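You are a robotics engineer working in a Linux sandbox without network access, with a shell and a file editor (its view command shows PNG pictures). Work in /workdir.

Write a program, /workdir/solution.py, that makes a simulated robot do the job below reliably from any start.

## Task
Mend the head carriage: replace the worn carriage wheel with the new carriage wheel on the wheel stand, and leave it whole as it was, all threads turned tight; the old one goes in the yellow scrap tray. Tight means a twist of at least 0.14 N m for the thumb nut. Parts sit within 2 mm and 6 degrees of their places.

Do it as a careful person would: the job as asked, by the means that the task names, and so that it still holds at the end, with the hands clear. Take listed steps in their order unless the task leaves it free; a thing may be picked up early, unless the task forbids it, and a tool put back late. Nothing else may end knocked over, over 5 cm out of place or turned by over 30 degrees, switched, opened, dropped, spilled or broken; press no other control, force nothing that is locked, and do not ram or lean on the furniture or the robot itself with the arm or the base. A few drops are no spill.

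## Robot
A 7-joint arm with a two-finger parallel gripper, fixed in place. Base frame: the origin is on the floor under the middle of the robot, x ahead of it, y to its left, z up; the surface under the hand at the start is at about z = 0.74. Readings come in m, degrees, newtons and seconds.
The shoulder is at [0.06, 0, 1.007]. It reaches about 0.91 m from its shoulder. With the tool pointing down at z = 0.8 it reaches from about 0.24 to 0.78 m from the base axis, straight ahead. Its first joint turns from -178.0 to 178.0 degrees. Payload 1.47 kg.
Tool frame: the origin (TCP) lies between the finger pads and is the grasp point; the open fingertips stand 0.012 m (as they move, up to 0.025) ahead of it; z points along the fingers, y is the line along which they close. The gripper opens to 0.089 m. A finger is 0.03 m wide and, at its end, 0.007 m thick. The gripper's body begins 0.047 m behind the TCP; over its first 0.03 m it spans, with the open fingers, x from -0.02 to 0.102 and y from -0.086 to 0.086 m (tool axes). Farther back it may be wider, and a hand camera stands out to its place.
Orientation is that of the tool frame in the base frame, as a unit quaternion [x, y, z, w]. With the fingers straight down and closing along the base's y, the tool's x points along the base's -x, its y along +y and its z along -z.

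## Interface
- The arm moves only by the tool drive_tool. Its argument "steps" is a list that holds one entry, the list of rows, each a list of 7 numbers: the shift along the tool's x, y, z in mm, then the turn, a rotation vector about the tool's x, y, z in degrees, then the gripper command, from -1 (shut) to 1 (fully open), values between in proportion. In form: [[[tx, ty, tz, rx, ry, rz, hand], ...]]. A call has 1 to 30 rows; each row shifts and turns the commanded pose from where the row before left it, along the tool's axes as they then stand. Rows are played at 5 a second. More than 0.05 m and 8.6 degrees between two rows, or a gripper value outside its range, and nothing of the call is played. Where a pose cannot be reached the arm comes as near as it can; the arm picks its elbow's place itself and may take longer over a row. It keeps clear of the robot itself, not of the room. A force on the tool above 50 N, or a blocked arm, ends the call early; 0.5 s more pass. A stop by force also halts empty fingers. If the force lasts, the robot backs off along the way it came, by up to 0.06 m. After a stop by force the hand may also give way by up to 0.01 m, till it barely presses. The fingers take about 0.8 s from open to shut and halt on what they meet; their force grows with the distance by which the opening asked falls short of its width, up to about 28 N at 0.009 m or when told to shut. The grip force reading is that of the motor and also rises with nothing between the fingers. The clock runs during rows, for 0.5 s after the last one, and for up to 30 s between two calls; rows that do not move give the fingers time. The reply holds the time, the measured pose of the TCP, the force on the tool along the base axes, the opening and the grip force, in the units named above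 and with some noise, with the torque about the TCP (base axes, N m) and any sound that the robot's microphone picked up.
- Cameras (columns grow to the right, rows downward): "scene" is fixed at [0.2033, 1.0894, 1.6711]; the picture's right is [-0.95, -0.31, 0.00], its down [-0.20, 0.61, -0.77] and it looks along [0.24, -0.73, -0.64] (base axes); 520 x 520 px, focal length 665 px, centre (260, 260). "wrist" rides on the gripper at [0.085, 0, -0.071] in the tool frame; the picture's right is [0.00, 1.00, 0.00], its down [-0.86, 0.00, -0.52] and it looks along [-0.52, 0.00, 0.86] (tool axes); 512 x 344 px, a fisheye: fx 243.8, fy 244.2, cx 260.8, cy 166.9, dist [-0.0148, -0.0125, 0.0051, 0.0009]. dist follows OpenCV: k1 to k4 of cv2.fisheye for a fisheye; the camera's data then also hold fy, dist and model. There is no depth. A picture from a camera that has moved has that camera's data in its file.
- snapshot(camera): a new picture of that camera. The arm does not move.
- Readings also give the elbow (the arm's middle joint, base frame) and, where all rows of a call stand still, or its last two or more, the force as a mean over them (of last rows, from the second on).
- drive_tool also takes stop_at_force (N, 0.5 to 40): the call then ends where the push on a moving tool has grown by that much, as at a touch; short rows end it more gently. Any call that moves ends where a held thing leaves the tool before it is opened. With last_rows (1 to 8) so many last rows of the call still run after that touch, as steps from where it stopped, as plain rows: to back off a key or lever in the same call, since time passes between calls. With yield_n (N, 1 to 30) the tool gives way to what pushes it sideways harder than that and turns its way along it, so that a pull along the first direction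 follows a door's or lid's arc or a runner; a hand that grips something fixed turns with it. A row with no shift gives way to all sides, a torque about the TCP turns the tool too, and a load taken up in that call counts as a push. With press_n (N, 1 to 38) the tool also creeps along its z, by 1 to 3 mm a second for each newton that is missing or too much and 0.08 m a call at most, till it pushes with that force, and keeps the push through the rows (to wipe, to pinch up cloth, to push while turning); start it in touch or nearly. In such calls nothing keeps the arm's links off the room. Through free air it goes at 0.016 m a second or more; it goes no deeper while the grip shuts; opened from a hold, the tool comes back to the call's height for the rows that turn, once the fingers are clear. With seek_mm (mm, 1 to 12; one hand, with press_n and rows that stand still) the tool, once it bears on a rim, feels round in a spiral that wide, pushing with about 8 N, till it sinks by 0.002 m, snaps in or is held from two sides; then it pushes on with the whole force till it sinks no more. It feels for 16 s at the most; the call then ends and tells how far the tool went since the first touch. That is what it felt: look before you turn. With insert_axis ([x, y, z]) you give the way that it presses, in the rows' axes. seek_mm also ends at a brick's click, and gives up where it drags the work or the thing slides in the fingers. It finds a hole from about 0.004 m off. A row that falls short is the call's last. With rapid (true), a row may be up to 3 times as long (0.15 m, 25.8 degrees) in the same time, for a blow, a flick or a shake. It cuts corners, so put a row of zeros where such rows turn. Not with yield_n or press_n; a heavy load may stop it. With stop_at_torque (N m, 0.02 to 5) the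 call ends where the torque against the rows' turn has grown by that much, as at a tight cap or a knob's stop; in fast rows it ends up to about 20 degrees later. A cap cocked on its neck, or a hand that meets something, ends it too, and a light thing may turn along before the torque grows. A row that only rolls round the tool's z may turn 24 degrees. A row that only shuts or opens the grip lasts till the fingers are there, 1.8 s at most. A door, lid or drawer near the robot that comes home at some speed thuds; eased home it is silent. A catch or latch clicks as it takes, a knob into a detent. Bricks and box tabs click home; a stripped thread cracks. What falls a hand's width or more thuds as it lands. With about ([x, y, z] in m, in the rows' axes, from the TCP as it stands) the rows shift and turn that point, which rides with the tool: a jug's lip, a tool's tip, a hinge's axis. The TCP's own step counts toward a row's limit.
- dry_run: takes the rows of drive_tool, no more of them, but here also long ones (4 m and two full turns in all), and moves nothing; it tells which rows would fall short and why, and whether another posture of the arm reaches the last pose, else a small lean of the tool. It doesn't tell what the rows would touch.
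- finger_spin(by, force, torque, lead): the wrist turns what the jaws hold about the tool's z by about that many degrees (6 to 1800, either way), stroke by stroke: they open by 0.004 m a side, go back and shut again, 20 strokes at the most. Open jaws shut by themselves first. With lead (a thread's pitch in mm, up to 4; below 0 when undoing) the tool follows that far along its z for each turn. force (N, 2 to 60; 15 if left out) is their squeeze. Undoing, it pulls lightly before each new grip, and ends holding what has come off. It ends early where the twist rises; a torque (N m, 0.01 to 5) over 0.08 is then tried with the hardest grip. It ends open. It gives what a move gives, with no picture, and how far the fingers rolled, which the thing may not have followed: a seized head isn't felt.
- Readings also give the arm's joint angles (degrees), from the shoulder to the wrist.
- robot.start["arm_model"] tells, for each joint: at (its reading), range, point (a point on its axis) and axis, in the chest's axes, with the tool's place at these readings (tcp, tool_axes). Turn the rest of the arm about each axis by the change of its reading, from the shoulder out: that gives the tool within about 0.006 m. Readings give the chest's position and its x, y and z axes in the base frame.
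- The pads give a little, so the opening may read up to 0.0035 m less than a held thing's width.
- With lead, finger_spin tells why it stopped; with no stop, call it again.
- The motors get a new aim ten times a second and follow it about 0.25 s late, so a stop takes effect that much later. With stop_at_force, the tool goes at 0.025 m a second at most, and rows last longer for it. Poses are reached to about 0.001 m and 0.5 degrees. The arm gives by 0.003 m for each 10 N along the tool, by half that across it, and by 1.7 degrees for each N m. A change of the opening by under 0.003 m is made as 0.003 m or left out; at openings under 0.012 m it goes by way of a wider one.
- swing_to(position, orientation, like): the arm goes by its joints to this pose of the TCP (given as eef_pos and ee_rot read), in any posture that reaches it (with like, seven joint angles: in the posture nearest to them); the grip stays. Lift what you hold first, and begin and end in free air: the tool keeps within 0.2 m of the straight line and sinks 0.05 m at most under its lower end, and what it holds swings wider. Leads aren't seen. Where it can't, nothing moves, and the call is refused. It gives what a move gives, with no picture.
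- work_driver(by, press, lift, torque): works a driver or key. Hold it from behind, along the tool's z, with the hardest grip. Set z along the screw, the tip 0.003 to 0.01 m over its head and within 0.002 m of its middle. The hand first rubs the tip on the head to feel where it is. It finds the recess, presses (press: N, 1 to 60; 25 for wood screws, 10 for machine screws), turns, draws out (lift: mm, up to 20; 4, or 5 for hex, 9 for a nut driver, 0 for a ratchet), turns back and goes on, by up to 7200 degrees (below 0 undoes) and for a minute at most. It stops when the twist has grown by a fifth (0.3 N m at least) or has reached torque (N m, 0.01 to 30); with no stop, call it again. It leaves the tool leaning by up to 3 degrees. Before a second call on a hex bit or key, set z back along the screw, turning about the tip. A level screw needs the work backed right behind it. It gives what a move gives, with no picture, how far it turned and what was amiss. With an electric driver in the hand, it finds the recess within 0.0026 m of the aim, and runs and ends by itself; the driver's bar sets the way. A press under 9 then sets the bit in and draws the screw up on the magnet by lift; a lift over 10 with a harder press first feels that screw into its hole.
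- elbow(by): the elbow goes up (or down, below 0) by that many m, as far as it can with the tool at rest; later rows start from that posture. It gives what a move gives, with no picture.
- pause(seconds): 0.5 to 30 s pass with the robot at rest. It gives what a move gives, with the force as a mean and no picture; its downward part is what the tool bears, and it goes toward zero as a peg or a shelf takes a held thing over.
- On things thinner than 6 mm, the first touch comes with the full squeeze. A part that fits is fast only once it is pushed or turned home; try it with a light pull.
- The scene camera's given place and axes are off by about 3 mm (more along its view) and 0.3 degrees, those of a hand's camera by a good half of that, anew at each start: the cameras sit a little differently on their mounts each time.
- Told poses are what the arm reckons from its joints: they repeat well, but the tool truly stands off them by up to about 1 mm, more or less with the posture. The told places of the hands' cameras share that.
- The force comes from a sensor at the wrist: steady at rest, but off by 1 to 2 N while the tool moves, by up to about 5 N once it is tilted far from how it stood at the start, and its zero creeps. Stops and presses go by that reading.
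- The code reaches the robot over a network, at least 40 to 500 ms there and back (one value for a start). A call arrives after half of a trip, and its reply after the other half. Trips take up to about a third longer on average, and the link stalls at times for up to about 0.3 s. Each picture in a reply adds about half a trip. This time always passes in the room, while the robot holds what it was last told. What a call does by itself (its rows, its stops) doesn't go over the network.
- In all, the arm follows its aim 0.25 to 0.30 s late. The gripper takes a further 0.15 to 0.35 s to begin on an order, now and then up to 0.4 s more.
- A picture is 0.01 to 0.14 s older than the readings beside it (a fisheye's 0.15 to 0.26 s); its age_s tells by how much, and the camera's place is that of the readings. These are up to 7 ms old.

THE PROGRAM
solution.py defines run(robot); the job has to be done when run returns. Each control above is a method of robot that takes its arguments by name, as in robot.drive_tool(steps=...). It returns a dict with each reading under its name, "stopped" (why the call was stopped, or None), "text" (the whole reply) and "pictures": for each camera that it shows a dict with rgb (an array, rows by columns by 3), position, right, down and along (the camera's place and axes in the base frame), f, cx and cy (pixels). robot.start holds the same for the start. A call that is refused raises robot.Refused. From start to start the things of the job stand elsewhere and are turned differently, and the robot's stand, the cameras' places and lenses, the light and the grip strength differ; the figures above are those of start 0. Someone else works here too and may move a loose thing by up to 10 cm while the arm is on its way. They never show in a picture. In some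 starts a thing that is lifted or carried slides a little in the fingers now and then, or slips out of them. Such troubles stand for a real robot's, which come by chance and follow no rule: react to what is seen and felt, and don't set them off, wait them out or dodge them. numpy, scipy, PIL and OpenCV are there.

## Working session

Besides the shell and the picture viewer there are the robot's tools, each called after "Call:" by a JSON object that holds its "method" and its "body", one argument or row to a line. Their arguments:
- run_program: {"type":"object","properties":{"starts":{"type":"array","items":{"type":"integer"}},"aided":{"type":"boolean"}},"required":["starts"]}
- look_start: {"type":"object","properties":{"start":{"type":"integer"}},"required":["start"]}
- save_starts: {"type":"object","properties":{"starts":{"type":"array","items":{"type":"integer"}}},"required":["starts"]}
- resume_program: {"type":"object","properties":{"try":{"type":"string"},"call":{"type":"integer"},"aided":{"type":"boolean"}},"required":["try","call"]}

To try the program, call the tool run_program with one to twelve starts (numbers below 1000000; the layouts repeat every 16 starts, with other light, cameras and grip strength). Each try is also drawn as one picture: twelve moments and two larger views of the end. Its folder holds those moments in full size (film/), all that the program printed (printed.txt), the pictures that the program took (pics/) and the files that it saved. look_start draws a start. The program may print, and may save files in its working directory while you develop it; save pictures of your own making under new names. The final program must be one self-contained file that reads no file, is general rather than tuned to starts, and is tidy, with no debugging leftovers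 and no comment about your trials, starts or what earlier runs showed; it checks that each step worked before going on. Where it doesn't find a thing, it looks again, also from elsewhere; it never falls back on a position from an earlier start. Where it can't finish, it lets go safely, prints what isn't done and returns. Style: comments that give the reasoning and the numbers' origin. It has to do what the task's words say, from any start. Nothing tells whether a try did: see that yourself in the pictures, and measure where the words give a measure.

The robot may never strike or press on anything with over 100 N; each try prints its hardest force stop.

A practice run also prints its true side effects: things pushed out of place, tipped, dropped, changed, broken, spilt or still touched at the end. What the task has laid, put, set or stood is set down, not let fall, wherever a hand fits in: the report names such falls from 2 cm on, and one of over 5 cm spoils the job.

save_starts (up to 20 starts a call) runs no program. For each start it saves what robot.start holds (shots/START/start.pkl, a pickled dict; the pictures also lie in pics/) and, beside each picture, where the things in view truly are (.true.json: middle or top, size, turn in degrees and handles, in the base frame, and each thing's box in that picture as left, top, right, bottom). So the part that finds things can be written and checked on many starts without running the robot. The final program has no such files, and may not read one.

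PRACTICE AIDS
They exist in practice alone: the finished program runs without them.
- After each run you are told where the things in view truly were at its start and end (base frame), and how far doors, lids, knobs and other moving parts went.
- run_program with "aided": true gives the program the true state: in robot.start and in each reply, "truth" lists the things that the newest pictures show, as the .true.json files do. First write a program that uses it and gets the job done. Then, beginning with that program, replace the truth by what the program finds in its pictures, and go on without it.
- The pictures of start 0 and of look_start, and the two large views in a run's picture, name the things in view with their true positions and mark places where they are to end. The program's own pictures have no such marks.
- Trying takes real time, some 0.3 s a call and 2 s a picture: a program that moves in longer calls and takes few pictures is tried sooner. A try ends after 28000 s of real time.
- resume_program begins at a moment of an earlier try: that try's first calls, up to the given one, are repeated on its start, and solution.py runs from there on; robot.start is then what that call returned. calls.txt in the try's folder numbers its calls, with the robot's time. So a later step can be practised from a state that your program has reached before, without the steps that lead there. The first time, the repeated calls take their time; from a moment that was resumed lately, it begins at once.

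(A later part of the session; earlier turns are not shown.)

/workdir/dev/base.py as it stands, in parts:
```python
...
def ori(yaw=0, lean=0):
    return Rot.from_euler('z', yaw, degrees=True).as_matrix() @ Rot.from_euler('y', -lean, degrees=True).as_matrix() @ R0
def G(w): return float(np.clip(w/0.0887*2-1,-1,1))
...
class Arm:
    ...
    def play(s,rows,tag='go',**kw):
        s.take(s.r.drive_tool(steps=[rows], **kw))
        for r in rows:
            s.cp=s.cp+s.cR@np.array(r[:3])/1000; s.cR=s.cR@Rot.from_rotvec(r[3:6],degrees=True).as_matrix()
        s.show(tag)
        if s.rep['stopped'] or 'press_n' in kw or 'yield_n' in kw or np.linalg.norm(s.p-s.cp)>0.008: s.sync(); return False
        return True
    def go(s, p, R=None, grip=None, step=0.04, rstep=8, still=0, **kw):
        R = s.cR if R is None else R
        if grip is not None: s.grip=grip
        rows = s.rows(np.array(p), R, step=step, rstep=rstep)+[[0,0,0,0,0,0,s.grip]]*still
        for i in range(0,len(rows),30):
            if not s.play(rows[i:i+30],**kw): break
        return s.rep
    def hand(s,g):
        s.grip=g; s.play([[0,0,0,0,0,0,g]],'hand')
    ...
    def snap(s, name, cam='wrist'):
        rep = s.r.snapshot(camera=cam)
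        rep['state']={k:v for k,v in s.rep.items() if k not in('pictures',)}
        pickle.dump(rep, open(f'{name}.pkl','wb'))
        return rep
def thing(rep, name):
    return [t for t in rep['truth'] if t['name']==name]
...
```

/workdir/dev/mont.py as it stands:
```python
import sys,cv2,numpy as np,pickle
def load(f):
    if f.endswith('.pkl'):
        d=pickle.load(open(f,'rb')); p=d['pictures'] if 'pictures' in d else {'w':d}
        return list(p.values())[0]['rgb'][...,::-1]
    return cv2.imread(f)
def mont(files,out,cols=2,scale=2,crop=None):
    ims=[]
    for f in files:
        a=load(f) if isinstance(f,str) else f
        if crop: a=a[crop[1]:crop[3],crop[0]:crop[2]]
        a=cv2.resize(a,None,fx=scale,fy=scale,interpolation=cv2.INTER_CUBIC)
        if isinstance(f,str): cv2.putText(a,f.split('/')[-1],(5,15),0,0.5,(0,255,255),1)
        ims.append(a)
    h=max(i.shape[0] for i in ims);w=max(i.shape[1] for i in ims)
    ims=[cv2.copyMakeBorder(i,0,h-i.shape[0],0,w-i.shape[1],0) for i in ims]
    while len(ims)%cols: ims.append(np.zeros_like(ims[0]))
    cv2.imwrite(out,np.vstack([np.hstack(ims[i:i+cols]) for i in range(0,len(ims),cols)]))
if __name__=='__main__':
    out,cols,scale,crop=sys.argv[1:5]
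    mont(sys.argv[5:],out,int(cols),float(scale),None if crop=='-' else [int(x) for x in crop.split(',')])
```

```bash
cd /workdir; grep -A1 YAW runs/005_start0/printed.txt | grep -v '^--' | cut -c1-210
```

```text
YAW -20
go t 9.2 [0.5656 0.1101 0.799 ] err [-0.4  0.1 -0.5] yaw -20.0 tilt [-0.2 -0.2] F [-0.1, 0.0, -0.1] T [-0.01, -0.01, -0.01] w 0.0307 0.1 j7 -160.7 []
YAW -30
go t 16.4 [0.5655 0.1109 0.7983] err [-0.5  0.9 -1.2] yaw -29.9 tilt [-0.1 -0.2] F [0.1, 0.0, 0.1] T [0.0, 0.02, 0.0] w 0.0307 0.1 j7 -151.2 []
YAW -40
go t 23.6 [0.5658 0.1103 0.7976] err [-0.2  0.3 -1.9] yaw -39.9 tilt [-0.  -0.1] F [0.4, 0.1, 0.7] T [0.02, 0.01, -0.01] w 0.0312 0.2 j7 -142.6 []
YAW -50
go t 30.9 [0.5659 0.1104 0.7977] err [-0.1  0.4 -1.8] yaw -50.1 tilt [-0.3 -0. ] F [-0.4, 0.4, 1.1] T [0.02, 0.0, 0.01] w 0.0312 0.1 j7 -133.8 []
YAW -60
go t 38.2 [0.5655 0.1102 0.7978] err [-0.5  0.2 -1.7] yaw -59.7 tilt [-0.3  0. ] F [0.2, 0.0, 0.3] T [-0.01, 0.02, -0.02] w 0.0307 0.1 j7 -124.5 ["stopped in row 18: the force on the tool changed by as much as 
YAW -70
go t 45.4 [0.5662 0.1098 0.7984] err [ 0.2 -0.2 -1.1] yaw -70.4 tilt [0.3 0.1] F [0.1, -0.1, 0.1] T [0.0, 0.01, 0.0] w 0.0307 0.0 j7 -114.4 []
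YAW -80
go t 52.7 [0.5665 0.1099 0.7978] err [ 0.5 -0.1 -1.7] yaw -80.3 tilt [0.3 0. ] F [0.2, -0.1, 0.1] T [0.0, 0.04, 0.0] w 0.0307 0.0 j7 -105.7 []
YAW -90
go t 60.5 [0.5656 0.1103 0.7977] err [-0.4  0.3 -1.8] yaw -90.3 tilt [ 0.2 -0. ] F [0.2, 0.0, -0.1] T [0.0, 0.03, 0.0] w 0.0307 0.1 j7 -96.1 []
YAW -100
go t 64.9 [0.5667 0.1097 0.8157] err [ 0.7 -0.3 16.2] yaw -100.2 tilt [ 0.3 -0. ] F [0.2, -0.3, 0.5] T [0.03, 0.04, 0.0] w 0.0307 0.1 j7 -86.3 ["stopped in row 4: the force on the tool changed by as much as was
YAW -110
go t 69.7 [0.5654 0.1105 0.8157] err [-0.6  0.5 16.2] yaw -110.0 tilt [-0.  -0.2] F [0.0, 0.2, 0.3] T [0.01, 0.04, 0.0] w 0.0312 0.3 j7 -77.0 ["stopped in row 5: the force on the tool changed by as much as was 
YAW -120
go t 74.3 [0.5664 0.1096 0.8155] err [ 0.4 -0.4 16. ] yaw -120.3 tilt [-0.2  0.3] F [0.0, -0.1, 0.7] T [0.01, 0.03, 0.01] w 0.0312 0.5 j7 -68.1 ["stopped in row 5: the force on the tool changed by as much as wa
YAW -130
go t 78.6 [0.5658 0.1101 0.8158] err [-0.2  0.1 16.3] yaw -129.6 tilt [ 0.2 -0.1] F [0.2, -0.1, 0.4] T [0.01, 0.03, -0.01] w 0.0307 0.1 j7 -58.8 ["stopped in row 4: the force on the tool changed by as much as w
YAW -140
go t 83.2 [0.5657 0.1103 0.8158] err [-0.3  0.3 16.3] yaw -140.1 tilt [-0.1 -0.1] F [0.1, -0.1, 0.3] T [0.03, 0.05, 0.0] w 0.0312 0.3 j7 -49.0 ["stopped in row 4: the force on the tool changed by as much as was
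```

```bash
cd /workdir; head -36 runs/005_start0/printed.txt | cut -c1-170; ls -la --time-style=full-iso runs/005_start0 | head
```

```text
go t 2.5 [0.566  0.1102 0.8291] err [ 0.   0.2 -0.9] yaw -60.2 tilt [-0.2 -0.1] F [0.3, 0.0, 0.1] T [-0.02, 0.04, -0.01] w 0.0307 0.1 j7 -122.3 []
go t 4.7 [0.5653 0.1105 0.8169] err [-0.7  0.5 -0.1] yaw -20.0 tilt [-0.  -0.2] F [0.0, -0.1, 0.0] T [0.0, 0.0, -0.01] w 0.0307 0.1 j7 -159.7 []
YAW -20
go t 9.2 [0.5656 0.1101 0.799 ] err [-0.4  0.1 -0.5] yaw -20.0 tilt [-0.2 -0.2] F [-0.1, 0.0, -0.1] T [-0.01, -0.01, -0.01] w 0.0307 0.1 j7 -160.7 []
go t 10.3 [0.5653 0.1107 0.8155] err [-0.7  0.7 -1.5] yaw -20.0 tilt [-0.  -0.2] F [-0.1, -0.2, -0.2] T [0.02, -0.01, -0.01] w 0.0307 0.1 j7 -159.5 []
go t 11.8 [0.5656 0.11   0.816 ] err [-0.4  0.  -1. ] yaw -29.9 tilt [-0.1 -0.2] F [0.0, 0.1, 0.0] T [-0.02, 0.0, 0.0] w 0.0307 0.0 j7 -150.3 []
YAW -30
go t 16.4 [0.5655 0.1109 0.7983] err [-0.5  0.9 -1.2] yaw -29.9 tilt [-0.1 -0.2] F [0.1, 0.0, 0.1] T [0.0, 0.02, 0.0] w 0.0307 0.1 j7 -151.2 []
go t 17.5 [0.5655 0.1105 0.8154] err [-0.5  0.5 -1.6] yaw -29.9 tilt [-0.1 -0.2] F [0.1, 0.1, -0.2] T [0.0, 0.04, -0.01] w 0.0307 0.1 j7 -150.9 []
go t 19.1 [0.5657 0.1108 0.8159] err [-0.3  0.8 -1.1] yaw -39.9 tilt [-0.  -0.1] F [0.0, 0.0, 0.1] T [-0.01, 0.0, -0.01] w 0.0307 0.0 j7 -141.4 []
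YAW -40
go t 23.6 [0.5658 0.1103 0.7976] err [-0.2  0.3 -1.9] yaw -39.9 tilt [-0.  -0.1] F [0.4, 0.1, 0.7] T [0.02, 0.01, -0.01] w 0.0312 0.2 j7 -142.6 []
go t 24.8 [0.5654 0.11   0.8155] err [-0.6  0.  -1.5] yaw -39.9 tilt [-0.  -0.1] F [0.3, -0.2, 0.2] T [0.02, 0.05, -0.01] w 0.0307 0.1 j7 -141.2 []
go t 26.4 [0.5653 0.1104 0.8154] err [-0.7  0.4 -1.6] yaw -50.1 tilt [-0.2 -0.2] F [0.0, 0.0, 0.0] T [-0.01, 0.0, -0.01] w 0.0307 0.1 j7 -132.6 []
YAW -50
go t 30.9 [0.5659 0.1104 0.7977] err [-0.1  0.4 -1.8] yaw -50.1 tilt [-0.3 -0. ] F [-0.4, 0.4, 1.1] T [0.02, 0.0, 0.01] w 0.0312 0.1 j7 -133.8 []
go t 32.1 [0.5649 0.1101 0.8145] err [-1.1  0.1 -2.5] yaw -50.1 tilt [-0.2 -0.2] F [0.1, 0.0, 0.0] T [0.01, 0.02, -0.01] w 0.0307 0.0 j7 -132.4 []
go t 33.6 [0.5653 0.1098 0.8147] err [-0.7 -0.2 -2.3] yaw -59.7 tilt [-0.3  0. ] F [0.0, -0.2, -0.1] T [0.02, 0.0, 0.0] w 0.0307 0.1 j7 -123.4 []
YAW -60
go t 38.2 [0.5655 0.1102 0.7978] err [-0.5  0.2 -1.7] yaw -59.7 tilt [-0.3  0. ] F [0.2, 0.0, 0.3] T [-0.01, 0.02, -0.02] w 0.0307 0.1 j7 -124.5 ["stopped in row 18: the 
go t 39.3 [0.566  0.1098 0.817 ] err [ 0.  -0.2  0. ] yaw -59.7 tilt [-0.2 -0. ] F [0.1, 0.0, -0.2] T [-0.01, 0.01, -0.01] w 0.0307 0.0 j7 -123.1 []
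go t 40.9 [0.5658 0.1101 0.8166] err [-0.2  0.1 -0.4] yaw -70.5 tilt [0.3 0.1] F [0.3, 0.0, -0.1] T [0.0, 0.05, 0.0] w 0.0307 0.1 j7 -113.2 []
YAW -70
go t 45.4 [0.5662 0.1098 0.7984] err [ 0.2 -0.2 -1.1] yaw -70.4 tilt [0.3 0.1] F [0.1, -0.1, 0.1] T [0.0, 0.01, 0.0] w 0.0307 0.0 j7 -114.4 []
go t 46.6 [0.5656 0.1101 0.8166] err [-0.4  0.1 -0.4] yaw -70.4 tilt [0.3 0.1] F [0.2, 0.0, -0.1] T [-0.02, 0.03, -0.01] w 0.0307 0.0 j7 -112.9 []
go t 48.2 [0.5665 0.11   0.8166] err [ 0.5  0.  -0.4] yaw -80.3 tilt [0.3 0. ] F [0.4, 0.0, 0.1] T [0.0, 0.05, -0.01] w 0.0307 0.0 j7 -104.5 []
YAW -80
go t 52.7 [0.5665 0.1099 0.7978] err [ 0.5 -0.1 -1.7] yaw -80.3 tilt [0.3 0. ] F [0.2, -0.1, 0.1] T [0.0, 0.04, 0.0] w 0.0307 0.0 j7 -105.7 []
go t 54.4 [0.5652 0.1101 0.8157] err [-0.8  0.1 -1.3] yaw -80.3 tilt [0.3 0. ] F [0.4, 0.0, -0.2] T [-0.02, 0.05, -0.01] w 0.0307 0.1 j7 -104.3 []
go t 56.0 [0.5656 0.1098 0.8157] err [-0.4 -0.2 -1.3] yaw -90.3 tilt [ 0.3 -0. ] F [0.2, 0.0, -0.2] T [-0.01, 0.03, -0.01] w 0.0307 0.1 j7 -94.9 []
YAW -90
go t 60.5 [0.5656 0.1103 0.7977] err [-0.4  0.3 -1.8] yaw -90.3 tilt [ 0.2 -0. ] F [0.2, 0.0, -0.1] T [0.0, 0.03, 0.0] w 0.0307 0.1 j7 -96.1 []
go t 61.6 [0.566  0.1103 0.8148] err [ 0.   0.3 -2.2] yaw -90.3 tilt [0.2 0.1] F [0.5, 0.2, -0.4] T [-0.03, 0.08, -0.01] w 0.0307 0.0 j7 -95.6 []
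go t 63.2 [0.5663 0.1099 0.816 ] err [ 0.3 -0.1 -1. ] yaw -100.2 tilt [ 0.3 -0. ] F [0.3, -0.1, 0.6] T [0.04, 0.05, -0.01] w 0.0307 0.0 j7 -86.2 []
YAW -100
go t 64.9 [0.5667 0.1097 0.8157] err [ 0.7 -0.3 16.2] yaw -100.2 tilt [ 0.3 -0. ] F [0.2, -0.3, 0.5] T [0.03, 0.04, 0.0] w 0.0307 0.1 j7 -86.3 ["stopped in row 4: the for
total 1548
drwxr-xr-x 4 agent agent    4096 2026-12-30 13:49:49.309946371 +0000 .
drwxr-xr-x 6 agent agent    4096 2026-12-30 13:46:54.449954224 +0000 ..
-rw-r--r-- 1 agent agent     847 1970-01-01 00:00:00.000000000 +0000 calls.txt
drwxr-xr-x 2 agent agent    4096 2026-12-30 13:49:49.297946372 +0000 film
-rw-r--r-- 1 agent agent 1014998 1970-01-01 00:00:00.000000000 +0000 film.png
-rw-r--r-- 1 agent agent  534247 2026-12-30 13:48:09.115407207 +0000 p.pkl
drwxr-xr-x 2 agent agent    4096 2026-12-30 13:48:09.105482393 +0000 pics
-rw-r--r-- 1 agent agent    6875 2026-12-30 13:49:41.569946719 +0000 printed.txt
-rw-r--r-- 1 agent agent    3737 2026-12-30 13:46:54.457412183 +0000 solution.py
```

```bash
cd /workdir; cat > dev/e5.py <<'E'
def nut(rep,n):
    t=min(thing(rep,'thumb nut'),key=lambda t:np.hypot(*(np.array(t['centre'][:2])-n)))
    print('     nut',t['centre'],t['yaw'],t['tilt'],t['foot_top_z'],'real',round(time.time()-T0))
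def run(robot):
    global T0
    T0=time.time()
    a = Arm(robot)
    n = np.array([0.566,0.166])
    a.go([n[0],n[1],0.83], ori(-80), grip=G(0.031))
    a.go([n[0],n[1],0.83], ori(-155),rstep=8, still=1)
    a.go([n[0],n[1],0.803], step=0.01, still=1)
    a.hand(-1); a.snap('h0')
    for i in range(6):
        a.play([[0,0,0,0,0,-1.0,-1]]); nut(a.rep,n)
    a.play([[0,0,0,0,0,-18,-1]]*3); nut(a.rep,n)
    op=G(0.031)
    for k in range(12):
        rows=([[0,0,0,0,0,0,op]]+[[0,0,0,0,0,20,op]]*3+[[0,0,0,0,0,0,-1]]+[[0,0,-0.045,0,0,-20,-1]]*3)*3
        a.play(rows); nut(a.rep,n)
        a.play([[0,0,-1.5,0,0,0,-1]],'pull'); nut(a.rep,n)
        f=a.rep['force'][2]
        if f>-1.5: break
        a.play([[0,0,1.5,0,0,0,-1]],'back')
    a.snap('h1')
    a.go(a.cp+[0,0,0.015],step=0.003,stop_at_force=8)
    nut(a.snap('h2'),n)
E
cat dev/base.py dev/e5.py > solution.py
```

```text
(no output)
```

Call:
{"method": "run_program", "body": {
  "starts": [0],
  "aided": true
}}

```text
start 0: the program ran to its end; ended at 58 s after 23 calls; force stops 0; side effects: carriage nut1 is still touched; picture: runs/006_start0/film.png
truly, at the start (base frame, m): carriage wheel middle [0.566, 0.166, 0.759], turned -90.0 degrees; carriage wheel middle [0.403, -0.022, 0.757], turned -59.0 degrees; front plate middle [0.536, 0.138, 0.778], turned -90.0 degrees; thumb nut middle [0.566, 0.166, 0.78], turned -90.0 degrees; thumb nut middle [0.566, 0.11, 0.78], turned -90.0 degrees; thumb nut middle [0.505, 0.138, 0.78], turned -90.0 degrees; worn carriage wheel middle [0.505, 0.138, 0.759], turned -90.0 degrees; yellow scrap tray top [0.545, 0.368, 0.744], turned -90.0 degrees; wheel stand middle [0.403, -0.022, 0.748], turned -59.0 degrees; scrap tray middle [0.545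, 0.368, 0.752], turned -90.0 degrees
truly, at the end (base frame, m): carriage wheel middle [0.566, 0.166, 0.759], turned -90.0 degrees; carriage wheel middle [0.403, -0.022, 0.757], turned -59.0 degrees; front plate middle [0.536, 0.138, 0.778], turned -90.0 degrees; thumb nut middle [0.566, 0.166, 0.782], turned 153.0 degrees; thumb nut middle [0.566, 0.11, 0.78], turned -90.0 degrees; thumb nut middle [0.505, 0.138, 0.78], turned -90.0 degrees; worn carriage wheel middle [0.505, 0.138, 0.759], turned -90.0 degrees; yellow scrap tray top [0.545, 0.368, 0.744], turned -90.0 degrees; scrap tray middle [0.545, 0.368, 0.752], turned -90.0 degrees; wheel stand middle [0.403, -0.022, 0.748], turned -59.0 degrees; carriage leaflet middle [0.885, 0.215, 0.873], turned -97.0 degrees; blue stepper driver middle [0.56, -0.145, 0.755], turned -90.0 degrees; gold stepper driver middle [0.508, -0.145, 0.755], turned -90.0 degrees; antistatic mat middle [0.56, -0.17, 0.742], turned -90.0 degrees; gold stepper driver middle [0.56, -0.195, 0.755], turned -90.0 degrees; blue stepper driver middle [0.508, -0.195, 0.755], turned -90.0 degrees
 [0.03, 0.04, -0.25] w 0.0245 28.1 j7 -33.4 []
     nut [0.566, 0.166, 0.781] -87.0 0 [0.773, 0.788] real 26
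go t 18.5 [0.5663 0.1652 0.8024] err [ 0.3 -0.8 -0.6] yaw -149.6 tilt [-0.1 -0.1] F [1.2, -2.5, -0.1] T [0.0, 0.02, -0.25] w 0.0245 28.3 j7 -34.2 []
     nut [0.566, 0.166, 0.781] -86.0 0 [0.773, 0.788] real 28
go t 20.1 [0.5661 0.1652 0.8025] err [ 0.1 -0.8 -0.5] yaw -94.9 tilt [-0.1 -0.1] F [1.1, -2.8, -0.1] T [-0.1, -0.07, -0.03] w 0.0245 28.1 j7 -83.3 []
     nut [0.566, 0.166, 0.781] -32.0 0 [0.774, 0.788] real 32
go t 29.7 [0.5661 0.1656 0.8033] err [ 0.1   -0.4   -0.105] yaw -94.8 tilt [0.1 0.1] F [0.7, -2.1, 2.7] T [-0.05, 0.01, -0.03] w 0.0245 28.0 j7 -83.7 []
     nut [0.566, 0.166, 0.781] 150.0 0 [0.774, 0.788] real 48
pull t 30.9 [0.5661 0.1656 0.8033] err [ 0.1   -0.4   -1.605] yaw -94.8 tilt [0. 0.] F [3.9, -1.8, -1.7] T [-0.01, 0.06, -0.04] w 0.0245 27.3 j7 -83.7 []
     nut [0.566, 0.166, 0.781] 150.0 0 [0.774, 0.788] real 51
back t 32.1 [0.5661 0.1656 0.8033] err [ 0.1   -0.4   -0.105] yaw -94.8 tilt [0. 0.] F [0.9, -2.4, 2.5] T [-0.05, 0.1, -0.04] w 0.0245 27.5 j7 -83.6 []
go t 42.0 [0.5661 0.1656 0.8033] err [ 0.1  -0.4  -0.51] yaw -94.8 tilt [0.1 0.1] F [0.1, -2.7, 3.0] T [-0.04, 0.0, -0.02] w 0.0245 27.8 j7 -83.5 []
     nut [0.566, 0.166, 0.781] -29.0 0 [0.774, 0.788] real 68
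pull t 43.1 [0.5661 0.1656 0.8033] err [ 0.1  -0.4  -2.01] yaw -94.9 tilt [ 0.2 -0.1] F [2.8, -2.2, -1.7] T [-0.02, -0.07, -0.02] w 0.0245 28.1 j7 -83.4 []
     nut [0.566, 0.166, 0.781] -29.0 0 [0.774, 0.788] real 71
back t 44.3 [0.5661 0.1656 0.8033] err [ 0.1  -0.4  -0.51] yaw -94.9 tilt [ 0.2 -0. ] F [0.5, -2.7, 2.8] T [-0.05, -0.02, -0.01] w 0.0245 27.7 j7 -83.4 []
go t 53.4 [0.5661 0.1653 0.8032] err [ 0.1   -0.7   -1.015] yaw -94.6 tilt [0.  0.2] F [0.5, -3.1, 2.4] T [-0.12, -0.03, -0.02] w 0.0245 28.1 j7 -83.8 []
     nut [0.566, 0.166, 0.782] 153.0 0 [0.775, 0.789] real 90
pull t 54.5 [0.5661 0.1653 0.8032] err [ 0.1   -0.7   -2.515] yaw -94.6 tilt [0.1 0.1] F [2.0, -2.3, -1.3] T [-0.08, -0.13, -0.02] w 0.0245 28.1 j7 -83.8 []
     nut [0.566, 0.166, 0.782] 153.0 0 [0.775, 0.789] real 93
go t 56.8 [0.5661 0.1653 0.8033] err [  0.1    -0.7   -17.415] yaw -94.5 tilt [0.1 0.1] F [1.7, -1.1, -0.1] T [0.0, 0.06, 0.02] w 0.0245 28.5 j7 -83.9 ["stopped in row 3: the force on the tool changed by as much as was asked; the commanded pose now lies on the row's line, as far along as the tool got"]
     nut [0.566, 0.166, 0.782] 153.0 0 [0.775, 0.789] real 99
```

```bash
cd /workdir; cut -c1-200 runs/006_start0/printed.txt;  python3 dev/mont.py tmp/m.png 3 4 180,120,340,300 runs/006_start0/h*.pkl
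```

```text
go t 3.6 [0.5652 0.167  0.8305] err [-0.8  1.   0.5] yaw -79.9 tilt [-0.2 -0. ] F [0.1, -0.4, -0.2] T [0.05, 0.0, -0.01] w 0.0307 0.1 j7 -95.8 []
go t 7.4 [0.5651 0.1665 0.8296] err [-0.9  0.5 -0.4] yaw -154.9 tilt [-0.1  0.3] F [0.2, -0.1, -0.1] T [0.01, 0.04, -0.01] w 0.0307 0.1 j7 -28.1 []
go t 9.2 [0.5661 0.1661 0.8024] err [ 0.1  0.1 -0.6] yaw -154.9 tilt [0.1 0.2] F [0.0, 0.0, 0.0] T [-0.01, -0.01, -0.01] w 0.0307 0.1 j7 -29.8 []
hand t 10.9 [0.5665 0.1651 0.8025] err [ 0.5 -0.9 -0.5] yaw -155.0 tilt [0.1 0.1] F [1.1, -2.4, -0.1] T [-0.03, -0.04, -0.02] w 0.0245 27.9 j7 -29.8 ['mean force: [0.69, -1.33, -0.08]']
go t 12.7 [0.5665 0.1651 0.8025] err [ 0.5 -0.9 -0.5] yaw -154.5 tilt [0.1 0.1] F [0.9, -2.4, 0.0] T [0.03, 0.0, -0.23] w 0.0245 28.0 j7 -30.2 []
     nut [0.566, 0.166, 0.781] -90.0 0 [0.773, 0.788] real 17
go t 13.9 [0.5665 0.1651 0.8025] err [ 0.5 -0.9 -0.5] yaw -153.7 tilt [-0.1  0.2] F [1.0, -2.4, -0.1] T [-0.01, 0.01, -0.22] w 0.0245 27.6 j7 -31.0 []
     nut [0.566, 0.166, 0.781] -89.0 0 [0.773, 0.788] real 19
go t 15.0 [0.5665 0.1651 0.8025] err [ 0.5 -0.9 -0.5] yaw -152.7 tilt [-0.1  0.2] F [1.0, -2.4, -0.2] T [-0.04, 0.0, -0.18] w 0.0245 28.2 j7 -31.8 []
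     nut [0.566, 0.166, 0.781] -88.0 0 [0.773, 0.788] real 21
go t 16.2 [0.5665 0.1651 0.8025] err [ 0.5 -0.9 -0.5] yaw -151.6 tilt [-0.2  0.3] F [1.2, -2.4, -0.1] T [0.0, 0.04, -0.25] w 0.0245 27.3 j7 -32.9 []
     nut [0.566, 0.166, 0.781] -87.0 0 [0.773, 0.788] real 24
go t 17.3 [0.5664 0.1652 0.8024] err [ 0.4 -0.8 -0.6] yaw -150.5 tilt [-0.1 -0.1] F [1.0, -2.5, 0.0] T [0.03, 0.04, -0.25] w 0.0245 28.1 j7 -33.4 []
     nut [0.566, 0.166, 0.781] -87.0 0 [0.773, 0.788] real 26
go t 18.5 [0.5663 0.1652 0.8024] err [ 0.3 -0.8 -0.6] yaw -149.6 tilt [-0.1 -0.1] F [1.2, -2.5, -0.1] T [0.0, 0.02, -0.25] w 0.0245 28.3 j7 -34.2 []
     nut [0.566, 0.166, 0.781] -86.0 0 [0.773, 0.788] real 28
go t 20.1 [0.5661 0.1652 0.8025] err [ 0.1 -0.8 -0.5] yaw -94.9 tilt [-0.1 -0.1] F [1.1, -2.8, -0.1] T [-0.1, -0.07, -0.03] w 0.0245 28.1 j7 -83.3 []
     nut [0.566, 0.166, 0.781] -32.0 0 [0.774, 0.788] real 32
go t 29.7 [0.5661 0.1656 0.8033] err [ 0.1   -0.4   -0.105] yaw -94.8 tilt [0.1 0.1] F [0.7, -2.1, 2.7] T [-0.05, 0.01, -0.03] w 0.0245 28.0 j7 -83.7 []
     nut [0.566, 0.166, 0.781] 150.0 0 [0.774, 0.788] real 48
pull t 30.9 [0.5661 0.1656 0.8033] err [ 0.1   -0.4   -1.605] yaw -94.8 tilt [0. 0.] F [3.9, -1.8, -1.7] T [-0.01, 0.06, -0.04] w 0.0245 27.3 j7 -83.7 []
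     nut [0.566, 0.166, 0.781] 150.0 0 [0.774, 0.788] real 51
back t 32.1 [0.5661 0.1656 0.8033] err [ 0.1   -0.4   -0.105] yaw -94.8 tilt [0. 0.] F [0.9, -2.4, 2.5] T [-0.05, 0.1, -0.04] w 0.0245 27.5 j7 -83.6 []
go t 42.0 [0.5661 0.1656 0.8033] err [ 0.1  -0.4  -0.51] yaw -94.8 tilt [0.1 0.1] F [0.1, -2.7, 3.0] T [-0.04, 0.0, -0.02] w 0.0245 27.8 j7 -83.5 []
     nut [0.566, 0.166, 0.781] -29.0 0 [0.774, 0.788] real 68
pull t 43.1 [0.5661 0.1656 0.8033] err [ 0.1  -0.4  -2.01] yaw -94.9 tilt [ 0.2 -0.1] F [2.8, -2.2, -1.7] T [-0.02, -0.07, -0.02] w 0.0245 28.1 j7 -83.4 []
     nut [0.566, 0.166, 0.781] -29.0 0 [0.774, 0.788] real 71
back t 44.3 [0.5661 0.1656 0.8033] err [ 0.1  -0.4  -0.51] yaw -94.9 tilt [ 0.2 -0. ] F [0.5, -2.7, 2.8] T [-0.05, -0.02, -0.01] w 0.0245 27.7 j7 -83.4 []
go t 53.4 [0.5661 0.1653 0.8032] err [ 0.1   -0.7   -1.015] yaw -94.6 tilt [0.  0.2] F [0.5, -3.1, 2.4] T [-0.12, -0.03, -0.02] w 0.0245 28.1 j7 -83.8 []
     nut [0.566, 0.166, 0.782] 153.0 0 [0.775, 0.789] real 90
pull t 54.5 [0.5661 0.1653 0.8032] err [ 0.1   -0.7   -2.515] yaw -94.6 tilt [0.1 0.1] F [2.0, -2.3, -1.3] T [-0.08, -0.13, -0.02] w 0.0245 28.1 j7 -83.8 []
     nut [0.566, 0.166, 0.782] 153.0 0 [0.775, 0.789] real 93
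go t 56.8 [0.5661 0.1653 0.8033] err [  0.1    -0.7   -17.415] yaw -94.5 tilt [0.1 0.1] F [1.7, -1.1, -0.1] T [0.0, 0.06, 0.02] w 0.0245 28.5 j7 -83.9 ["stopped in row 3: the force on the tool changed
     nut [0.566, 0.166, 0.782] 153.0 0 [0.775, 0.789] real 99
```

View /workdir/tmp/m.png

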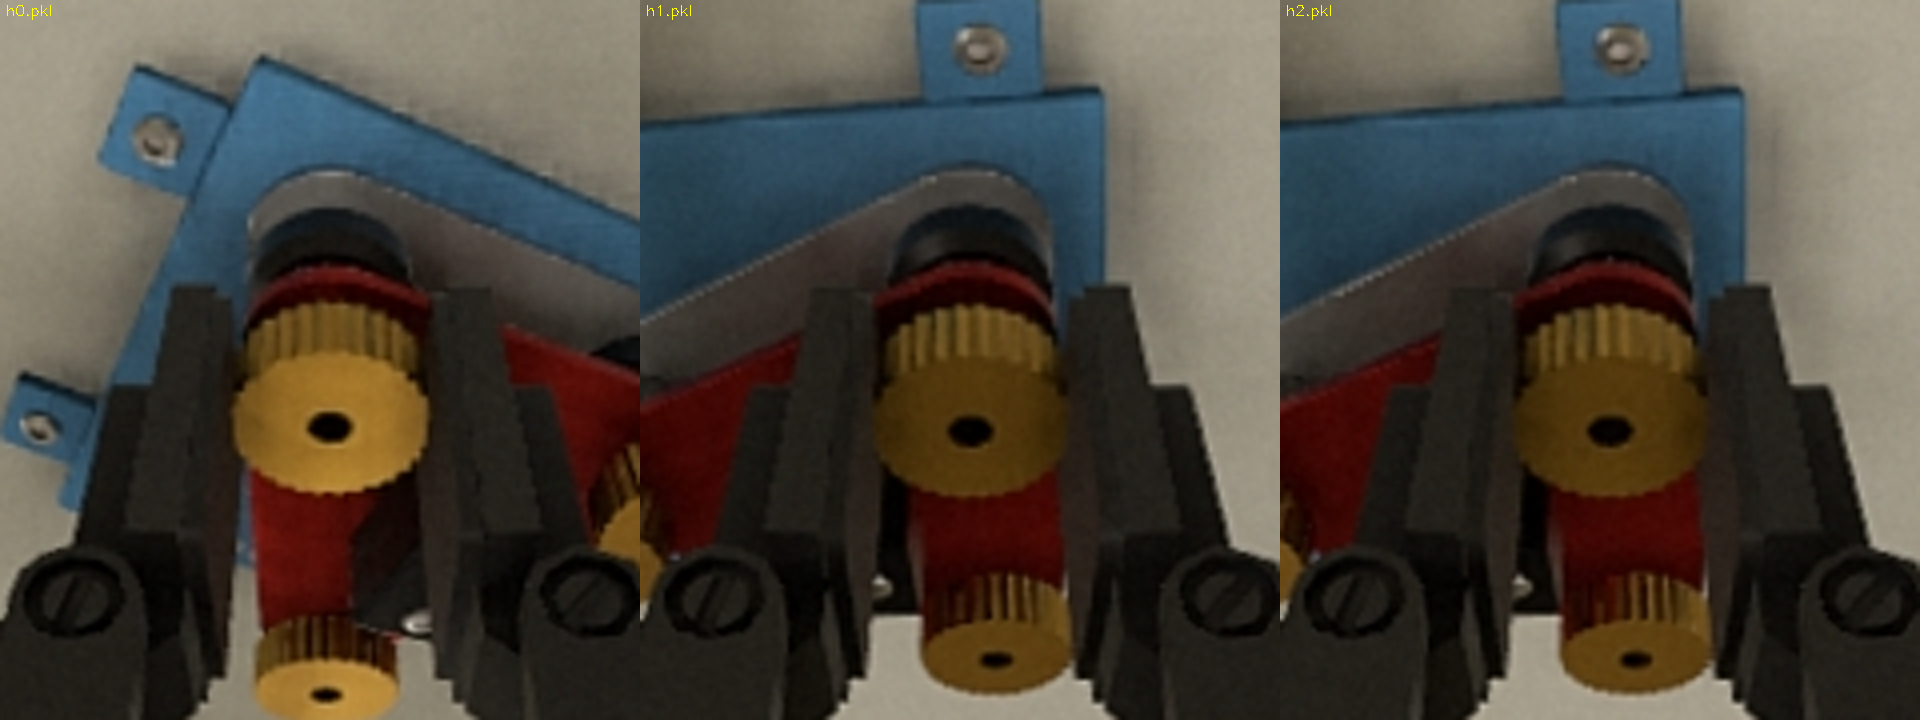

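```bash
cd /workdir; tail -4 runs/006_start0/calls.txt; cat > dev/e5.py <<'E'
def nut(rep,n):
    t=min(thing(rep,'thumb nut'),key=lambda t:np.hypot(*(np.array(t['centre'][:2])-n)))
    print('     nut',t['centre'],t['yaw'],t['tilt'],t['foot_top_z'],'real',round(time.time()-T0))
def run(robot):
    global T0
    T0=time.time()
    a = Arm(robot)
    n = np.array([0.566,0.166])
    op=G(0.030)
    for k in range(24):
        m=3 if k<2 else 2
        rows=([[0,0,0,0,0,0,op]]+[[0,0,0,0,0,20,op]]*3+[[0,0,0,0,0,0,-1]]+[[0,0,-0.05,0,0,-20,-1]]*3)*m
        a.play(rows); nut(a.rep,n)
        z=a.p[2]; cp=a.cp.copy()
        a.play([[0,0,-3,0,0,0,-1]],'pull'); nut(a.rep,n)
        if a.p[2]-z>0.0018 and a.rep['force'][2]>-1.5: break
        a.play([[0,0,3,0,0,0,-1]],'back')
    a.snap('h1')
    a.go(a.cp+[0,0,0.015],step=0.003,stop_at_force=8)
    nut(a.snap('h2'),n)
    a.go(a.cp+[0.0,-0.04,0.02],ori(-120)); a.snap('h3')
    a.go(a.cp+[0.0,0.04,0.0],ori(-180)); a.snap('h4')
E
cat dev/base.py dev/e5.py > solution.py
```

```text
20 54.5 s drive_tool
21 55.0 s snapshot
22 56.8 s drive_tool
23 57.2 s snapshot
```

Call:
{"method": "resume_program", "body": {
  "try": "runs/006_start0",
  "call": 23,
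  "aided": true
}}

```text
start 0: the program ran to its end; ended at 180 s after 42 calls; force stops 0; side effects: carriage nut1 is still touched; picture: runs/007_start0/film.png
truly, at the start (base frame, m): carriage wheel middle [0.566, 0.166, 0.759], turned -90.0 degrees; carriage wheel middle [0.403, -0.022, 0.757], turned -59.0 degrees; front plate middle [0.536, 0.138, 0.778], turned -90.0 degrees; thumb nut middle [0.566, 0.166, 0.78], turned -90.0 degrees; thumb nut middle [0.566, 0.11, 0.78], turned -90.0 degrees; thumb nut middle [0.505, 0.138, 0.78], turned -90.0 degrees; worn carriage wheel middle [0.505, 0.138, 0.759], turned -90.0 degrees; yellow scrap tray top [0.545, 0.368, 0.744], turned -90.0 degrees; wheel stand middle [0.403, -0.022, 0.748], turned -59.0 degrees; scrap tray middle [0.545, 0.368, 0.752], turned -90.0 degrees
truly, at the end (base frame, m): carriage wheel middle [0.566, 0.166, 0.759], turned -90.0 degrees; carriage wheel middle [0.566, 0.11, 0.759], turned -90.0 degrees; carriage wheel middle [0.403, -0.022, 0.757], turned -59.0 degrees; front plate middle [0.536, 0.138, 0.778], turned -90.0 degrees; thumb nut middle [0.566, 0.167, 0.823], turned -164.0 degrees; thumb nut middle [0.566, 0.11, 0.78], turned -90.0 degrees; thumb nut middle [0.505, 0.138, 0.78], turned -90.0 degrees; worn carriage wheel middle [0.505, 0.138, 0.759], turned -90.0 degrees; yellow scrap tray top [0.545, 0.368, 0.744], turned -90.0 degrees; scrap tray middle [0.545, 0.368, 0.752], turned -90.0 degrees; wheel stand middle [0.403, -0.022, 0.748], turned -59.0 degrees; carriage leaflet middle [0.885, 0.215, 0.873], turned -97.0 degrees; blue stepper driver middle [0.56, -0.145, 0.755], turned -90.0 degrees; gold stepper driver middle [0.508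, -0.145, 0.755], turned -90.0 degrees; antistatic mat middle [0.56, -0.17, 0.742], turned -90.0 degrees; gold stepper driver middle [0.56, -0.195, 0.755], turned -90.0 degrees
94.8 tilt [ 0.2 -0.1] F [4.2, -1.8, -5.3] T [0.01, -0.11, -0.04] w 0.0235 28.1 j7 -82.6 []
     nut [0.566, 0.166, 0.785] -81.0 0 [0.778, 0.792] real 167
back t 144.6 [0.5659 0.1655 0.8095] err [-0.1997  0.2085  3.4   ] yaw -94.8 tilt [ 0.2 -0.1] F [1.5, -2.5, 0.5] T [-0.04, -0.03, -0.03] w 0.0235 28.2 j7 -82.6 []
go t 151.4 [0.566  0.1655 0.81  ] err [-0.0996  0.2093  3.6   ] yaw -94.9 tilt [-0.  -0.2] F [1.5, -2.3, 0.2] T [-0.02, 0.03, -0.03] w 0.0235 28.2 j7 -82.5 []
     nut [0.566, 0.166, 0.785] 40.0 0 [0.778, 0.792] real 183
pull t 152.5 [0.5659 0.1655 0.8099] err [-0.1993  0.2178  0.5   ] yaw -94.6 tilt [-0.  -0.2] F [4.7, -1.6, -5.4] T [-0.01, -0.02, -0.02] w 0.0235 28.3 j7 -82.7 []
     nut [0.566, 0.166, 0.785] 40.0 0 [0.778, 0.792] real 186
back t 153.7 [0.5659 0.1655 0.8098] err [-0.1996  0.2093  3.4   ] yaw -94.6 tilt [-0.  -0.2] F [1.7, -2.5, 0.6] T [-0.05, 0.07, -0.02] w 0.0235 27.8 j7 -82.6 []
go t 160.6 [0.5659 0.1657 0.8101] err [-0.1996  0.4102  3.4   ] yaw -94.9 tilt [ 0.2 -0. ] F [1.8, -2.2, 0.1] T [0.0, 0.07, -0.03] w 0.0235 27.9 j7 -82.5 []
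     nut [0.566, 0.166, 0.785] 161.0 0 [0.778, 0.792] real 200
pull t 161.7 [0.5659 0.1657 0.8101] err [-0.1992  0.4187  0.4   ] yaw -94.9 tilt [ 0.2 -0. ] F [5.2, -1.4, -5.9] T [0.0, 0.02, -0.03] w 0.0235 27.5 j7 -82.4 []
     nut [0.566, 0.166, 0.785] 161.0 0 [0.778, 0.792] real 203
back t 162.8 [0.5659 0.1657 0.8101] err [-0.1996  0.4102  3.4   ] yaw -94.9 tilt [ 0.1 -0.1] F [1.7, -2.5, 0.0] T [-0.01, 0.11, -0.01] w 0.0235 27.8 j7 -82.4 []
go t 169.5 [0.566  0.1655 0.8113] err [-0.0996  0.211   4.3   ] yaw -94.8 tilt [-0.  -0.2] F [1.2, -2.2, 0.2] T [-0.05, 0.01, 0.01] w 0.024 27.7 j7 -82.3 []
     nut [0.566, 0.166, 0.785] -78.0 0 [0.778, 0.792] real 216
pull t 170.8 [0.5657 0.1671 0.8142] err [-0.3992  1.8195  4.2   ] yaw -94.8 tilt [-0.1 -0.1] F [0.4, 0.1, -0.3] T [-0.01, 0.05, -0.01] w 0.024 28.1 j7 -82.2 []
     nut [0.566, 0.168, 0.788] -78.0 0 [0.781, 0.795] real 218
go t 173.6 [0.5657 0.1666 0.8291] err [-0.3992  1.3195  4.1   ] yaw -94.9 tilt [-0.1 -0.1] F [0.3, 0.0, -0.7] T [-0.01, 0.03, -0.01] w 0.024 28.2 j7 -81.1 []
     nut [0.566, 0.167, 0.803] -78.0 0 [0.796, 0.81] real 226
go t 176.0 [0.5652 0.1266 0.8486] err [-0.8992  1.3195  3.6   ] yaw -120.3 tilt [0.1 0.1] F [0.1, 0.0, -0.5] T [0.0, 0.02, -0.01] w 0.024 27.6 j7 -60.1 []
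go t 179.1 [0.5664 0.1652 0.8493] err [ 0.3008 -0.0805  4.3   ] yaw 179.4 tilt [ 0.1 -0.1] F [0.2, -0.3, -0.4] T [0.04, 0.03, 0.0] w 0.024 27.7 j7 -1.9 []
```

```bash
cd /workdir; cut -c1-170 runs/007_start0/printed.txt | grep -v back | head -40;  python3 dev/mont.py tmp/m.png 4 3 170,80,350,300 runs/007_start0/h*.pkl
```

```text
go t 67.1 [0.5663 0.1651 0.8043] err [ 0.2001 -0.1987  0.75  ] yaw -94.6 tilt [-0.1 -0.1] F [2.4, -2.4, 0.0] T [-0.01, 0.05, -0.02] w 0.0245 28.1 j7 -83.3 []
     nut [0.566, 0.166, 0.782] -26.0 0 [0.775, 0.789] real 18
pull t 68.2 [0.5663 0.1652 0.8043] err [ 0.2004 -0.0902 -2.25  ] yaw -94.6 tilt [-0.2 -0.2] F [5.3, -1.7, -5.8] T [0.0, 0.04, -0.03] w 0.0245 28.2 j7 -83.2 []
     nut [0.566, 0.166, 0.782] -26.0 0 [0.775, 0.789] real 21
go t 79.1 [0.5662 0.1653 0.8049] err [0.1001 0.0025 0.9   ] yaw -94.9 tilt [-0.  -0.2] F [1.8, -2.6, 0.4] T [-0.03, 0.05, -0.03] w 0.024 28.0 j7 -82.6 []
     nut [0.566, 0.166, 0.783] 155.0 0 [0.776, 0.79] real 40
pull t 80.2 [0.5663 0.1654 0.805 ] err [ 0.2004  0.111  -2.    ] yaw -94.9 tilt [-0.3 -0.2] F [5.2, -2.0, -5.8] T [-0.04, 0.07, -0.03] w 0.024 27.8 j7 -82.5 []
     nut [0.566, 0.166, 0.783] 155.0 0 [0.776, 0.79] real 42
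go t 88.1 [0.5661 0.1651 0.8051] err [ 0.0001 -0.1966  0.8   ] yaw -94.9 tilt [ 0.2 -0.2] F [2.6, -1.8, 0.1] T [-0.02, 0.03, -0.02] w 0.024 27.9 j7 -82.8 []
     nut [0.566, 0.166, 0.783] -84.0 0 [0.776, 0.79] real 55
pull t 89.2 [0.5661 0.165  0.8051] err [ 0.0005 -0.2881 -2.2   ] yaw -94.8 tilt [0.1 0.1] F [4.2, -1.7, -3.8] T [-0.07, -0.08, -0.02] w 0.024 27.9 j7 -83.3 []
     nut [0.566, 0.166, 0.783] -84.0 0 [0.776, 0.79] real 58
go t 96.9 [0.5661 0.1656 0.8067] err [0.0002 0.3042 2.1   ] yaw -94.8 tilt [ 0.1 -0.1] F [1.2, -2.2, 0.6] T [-0.04, -0.01, -0.03] w 0.024 27.3 j7 -83.0 []
     nut [0.566, 0.166, 0.783] 37.0 0 [0.776, 0.79] real 72
pull t 98.1 [0.566  0.1656 0.8067] err [-0.0995  0.3127 -0.9   ] yaw -94.8 tilt [ 0.2 -0.3] F [3.1, -1.9, -3.5] T [-0.03, -0.15, -0.03] w 0.024 27.6 j7 -82.8 []
     nut [0.566, 0.166, 0.783] 37.0 0 [0.776, 0.79] real 75
go t 106.0 [0.5661 0.1654 0.8072] err [0.0002 0.1051 2.3   ] yaw -94.6 tilt [ 0.1 -0.1] F [1.4, -2.5, 0.2] T [0.03, 0.02, -0.02] w 0.024 28.5 j7 -83.1 []
     nut [0.566, 0.166, 0.783] 158.0 0 [0.776, 0.79] real 91
pull t 107.1 [0.566  0.1654 0.8072] err [-0.0995  0.1136 -0.7   ] yaw -94.6 tilt [ 0.2 -0.2] F [4.3, -1.6, -5.9] T [0.01, -0.13, -0.03] w 0.024 28.0 j7 -83.0 []
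     nut [0.566, 0.166, 0.783] 158.0 0 [0.776, 0.79] real 94
go t 115.3 [0.5661 0.1654 0.8071] err [0.0002 0.1059 1.9   ] yaw -94.9 tilt [-0.  -0.2] F [1.0, -3.1, 0.0] T [-0.03, -0.01, -0.02] w 0.024 28.4 j7 -82.8 []
     nut [0.566, 0.166, 0.784] -82.0 0 [0.777, 0.791] real 110
pull t 116.4 [0.5661 0.1654 0.8071] err [ 0.0006  0.1144 -1.1   ] yaw -94.8 tilt [-0.  -0.2] F [4.6, -1.7, -6.0] T [-0.03, -0.06, -0.02] w 0.024 27.6 j7 -82.8 []
     nut [0.566, 0.166, 0.784] -82.0 0 [0.777, 0.791] real 113
go t 124.6 [0.5662 0.1657 0.8082] err [0.1003 0.4068 2.7   ] yaw -94.8 tilt [ 0.1 -0.1] F [1.6, -2.4, 0.3] T [0.02, 0.03, -0.02] w 0.024 28.5 j7 -82.9 []
     nut [0.566, 0.166, 0.784] 39.0 0 [0.777, 0.791] real 127
pull t 125.8 [0.5662 0.1657 0.8082] err [ 0.1006  0.4153 -0.3   ] yaw -94.8 tilt [ 0.2 -0.1] F [4.7, -1.6, -5.7] T [0.0, -0.11, -0.01] w 0.024 28.1 j7 -82.8 []
     nut [0.566, 0.166, 0.784] 39.0 0 [0.777, 0.791] real 130
go t 133.4 [0.5661 0.1653 0.8083] err [0.0003 0.0076 2.5   ] yaw -94.8 tilt [ 0.2 -0. ] F [2.4, -2.1, 0.1] T [-0.02, -0.03, -0.02] w 0.024 27.9 j7 -82.9 []
     nut [0.566, 0.166, 0.784] 158.0 0 [0.777, 0.791] real 145
pull t 134.6 [0.5661 0.1653 0.8083] err [ 0.0006  0.0161 -0.5   ] yaw -94.8 tilt [ 0.2 -0.1] F [4.8, -1.5, -4.1] T [-0.02, -0.09, -0.03] w 0.024 27.7 j7 -82.8 []
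     nut [0.566, 0.166, 0.784] 158.0 0 [0.777, 0.791] real 148
go t 142.4 [0.566  0.1654 0.8095] err [-0.0997  0.1085  3.4   ] yaw -94.8 tilt [ 0.1 -0.1] F [1.2, -2.4, 0.6] T [-0.02, 0.01, -0.04] w 0.0235 28.1 j7 -82.8 []
     nut [0.566, 0.166, 0.785] -81.0 0 [0.778, 0.792] real 164
pull t 143.5 [0.5659 0.1654 0.8096] err [-0.1993  0.117   0.5   ] yaw -94.8 tilt [ 0.2 -0.1] F [4.2, -1.8, -5.3] T [0.01, -0.11, -0.04] w 0.0235 28.1 j7 -82.6 []
     nut [0.566, 0.166, 0.785] -81.0 0 [0.778, 0.792] real 167
go t 151.4 [0.566  0.1655 0.81  ] err [-0.0996  0.2093  3.6   ] yaw -94.9 tilt [-0.  -0.2] F [1.5, -2.3, 0.2] T [-0.02, 0.03, -0.03] w 0.0235 28.2 j7 -82.5 []
     nut [0.566, 0.166, 0.785] 40.0 0 [0.778, 0.792] real 183
pull t 152.5 [0.5659 0.1655 0.8099] err [-0.1993  0.2178  0.5   ] yaw -94.6 tilt [-0.  -0.2] F [4.7, -1.6, -5.4] T [-0.01, -0.02, -0.02] w 0.0235 28.3 j7 -82.7 []
     nut [0.566, 0.166, 0.785] 40.0 0 [0.778, 0.792] real 186
```

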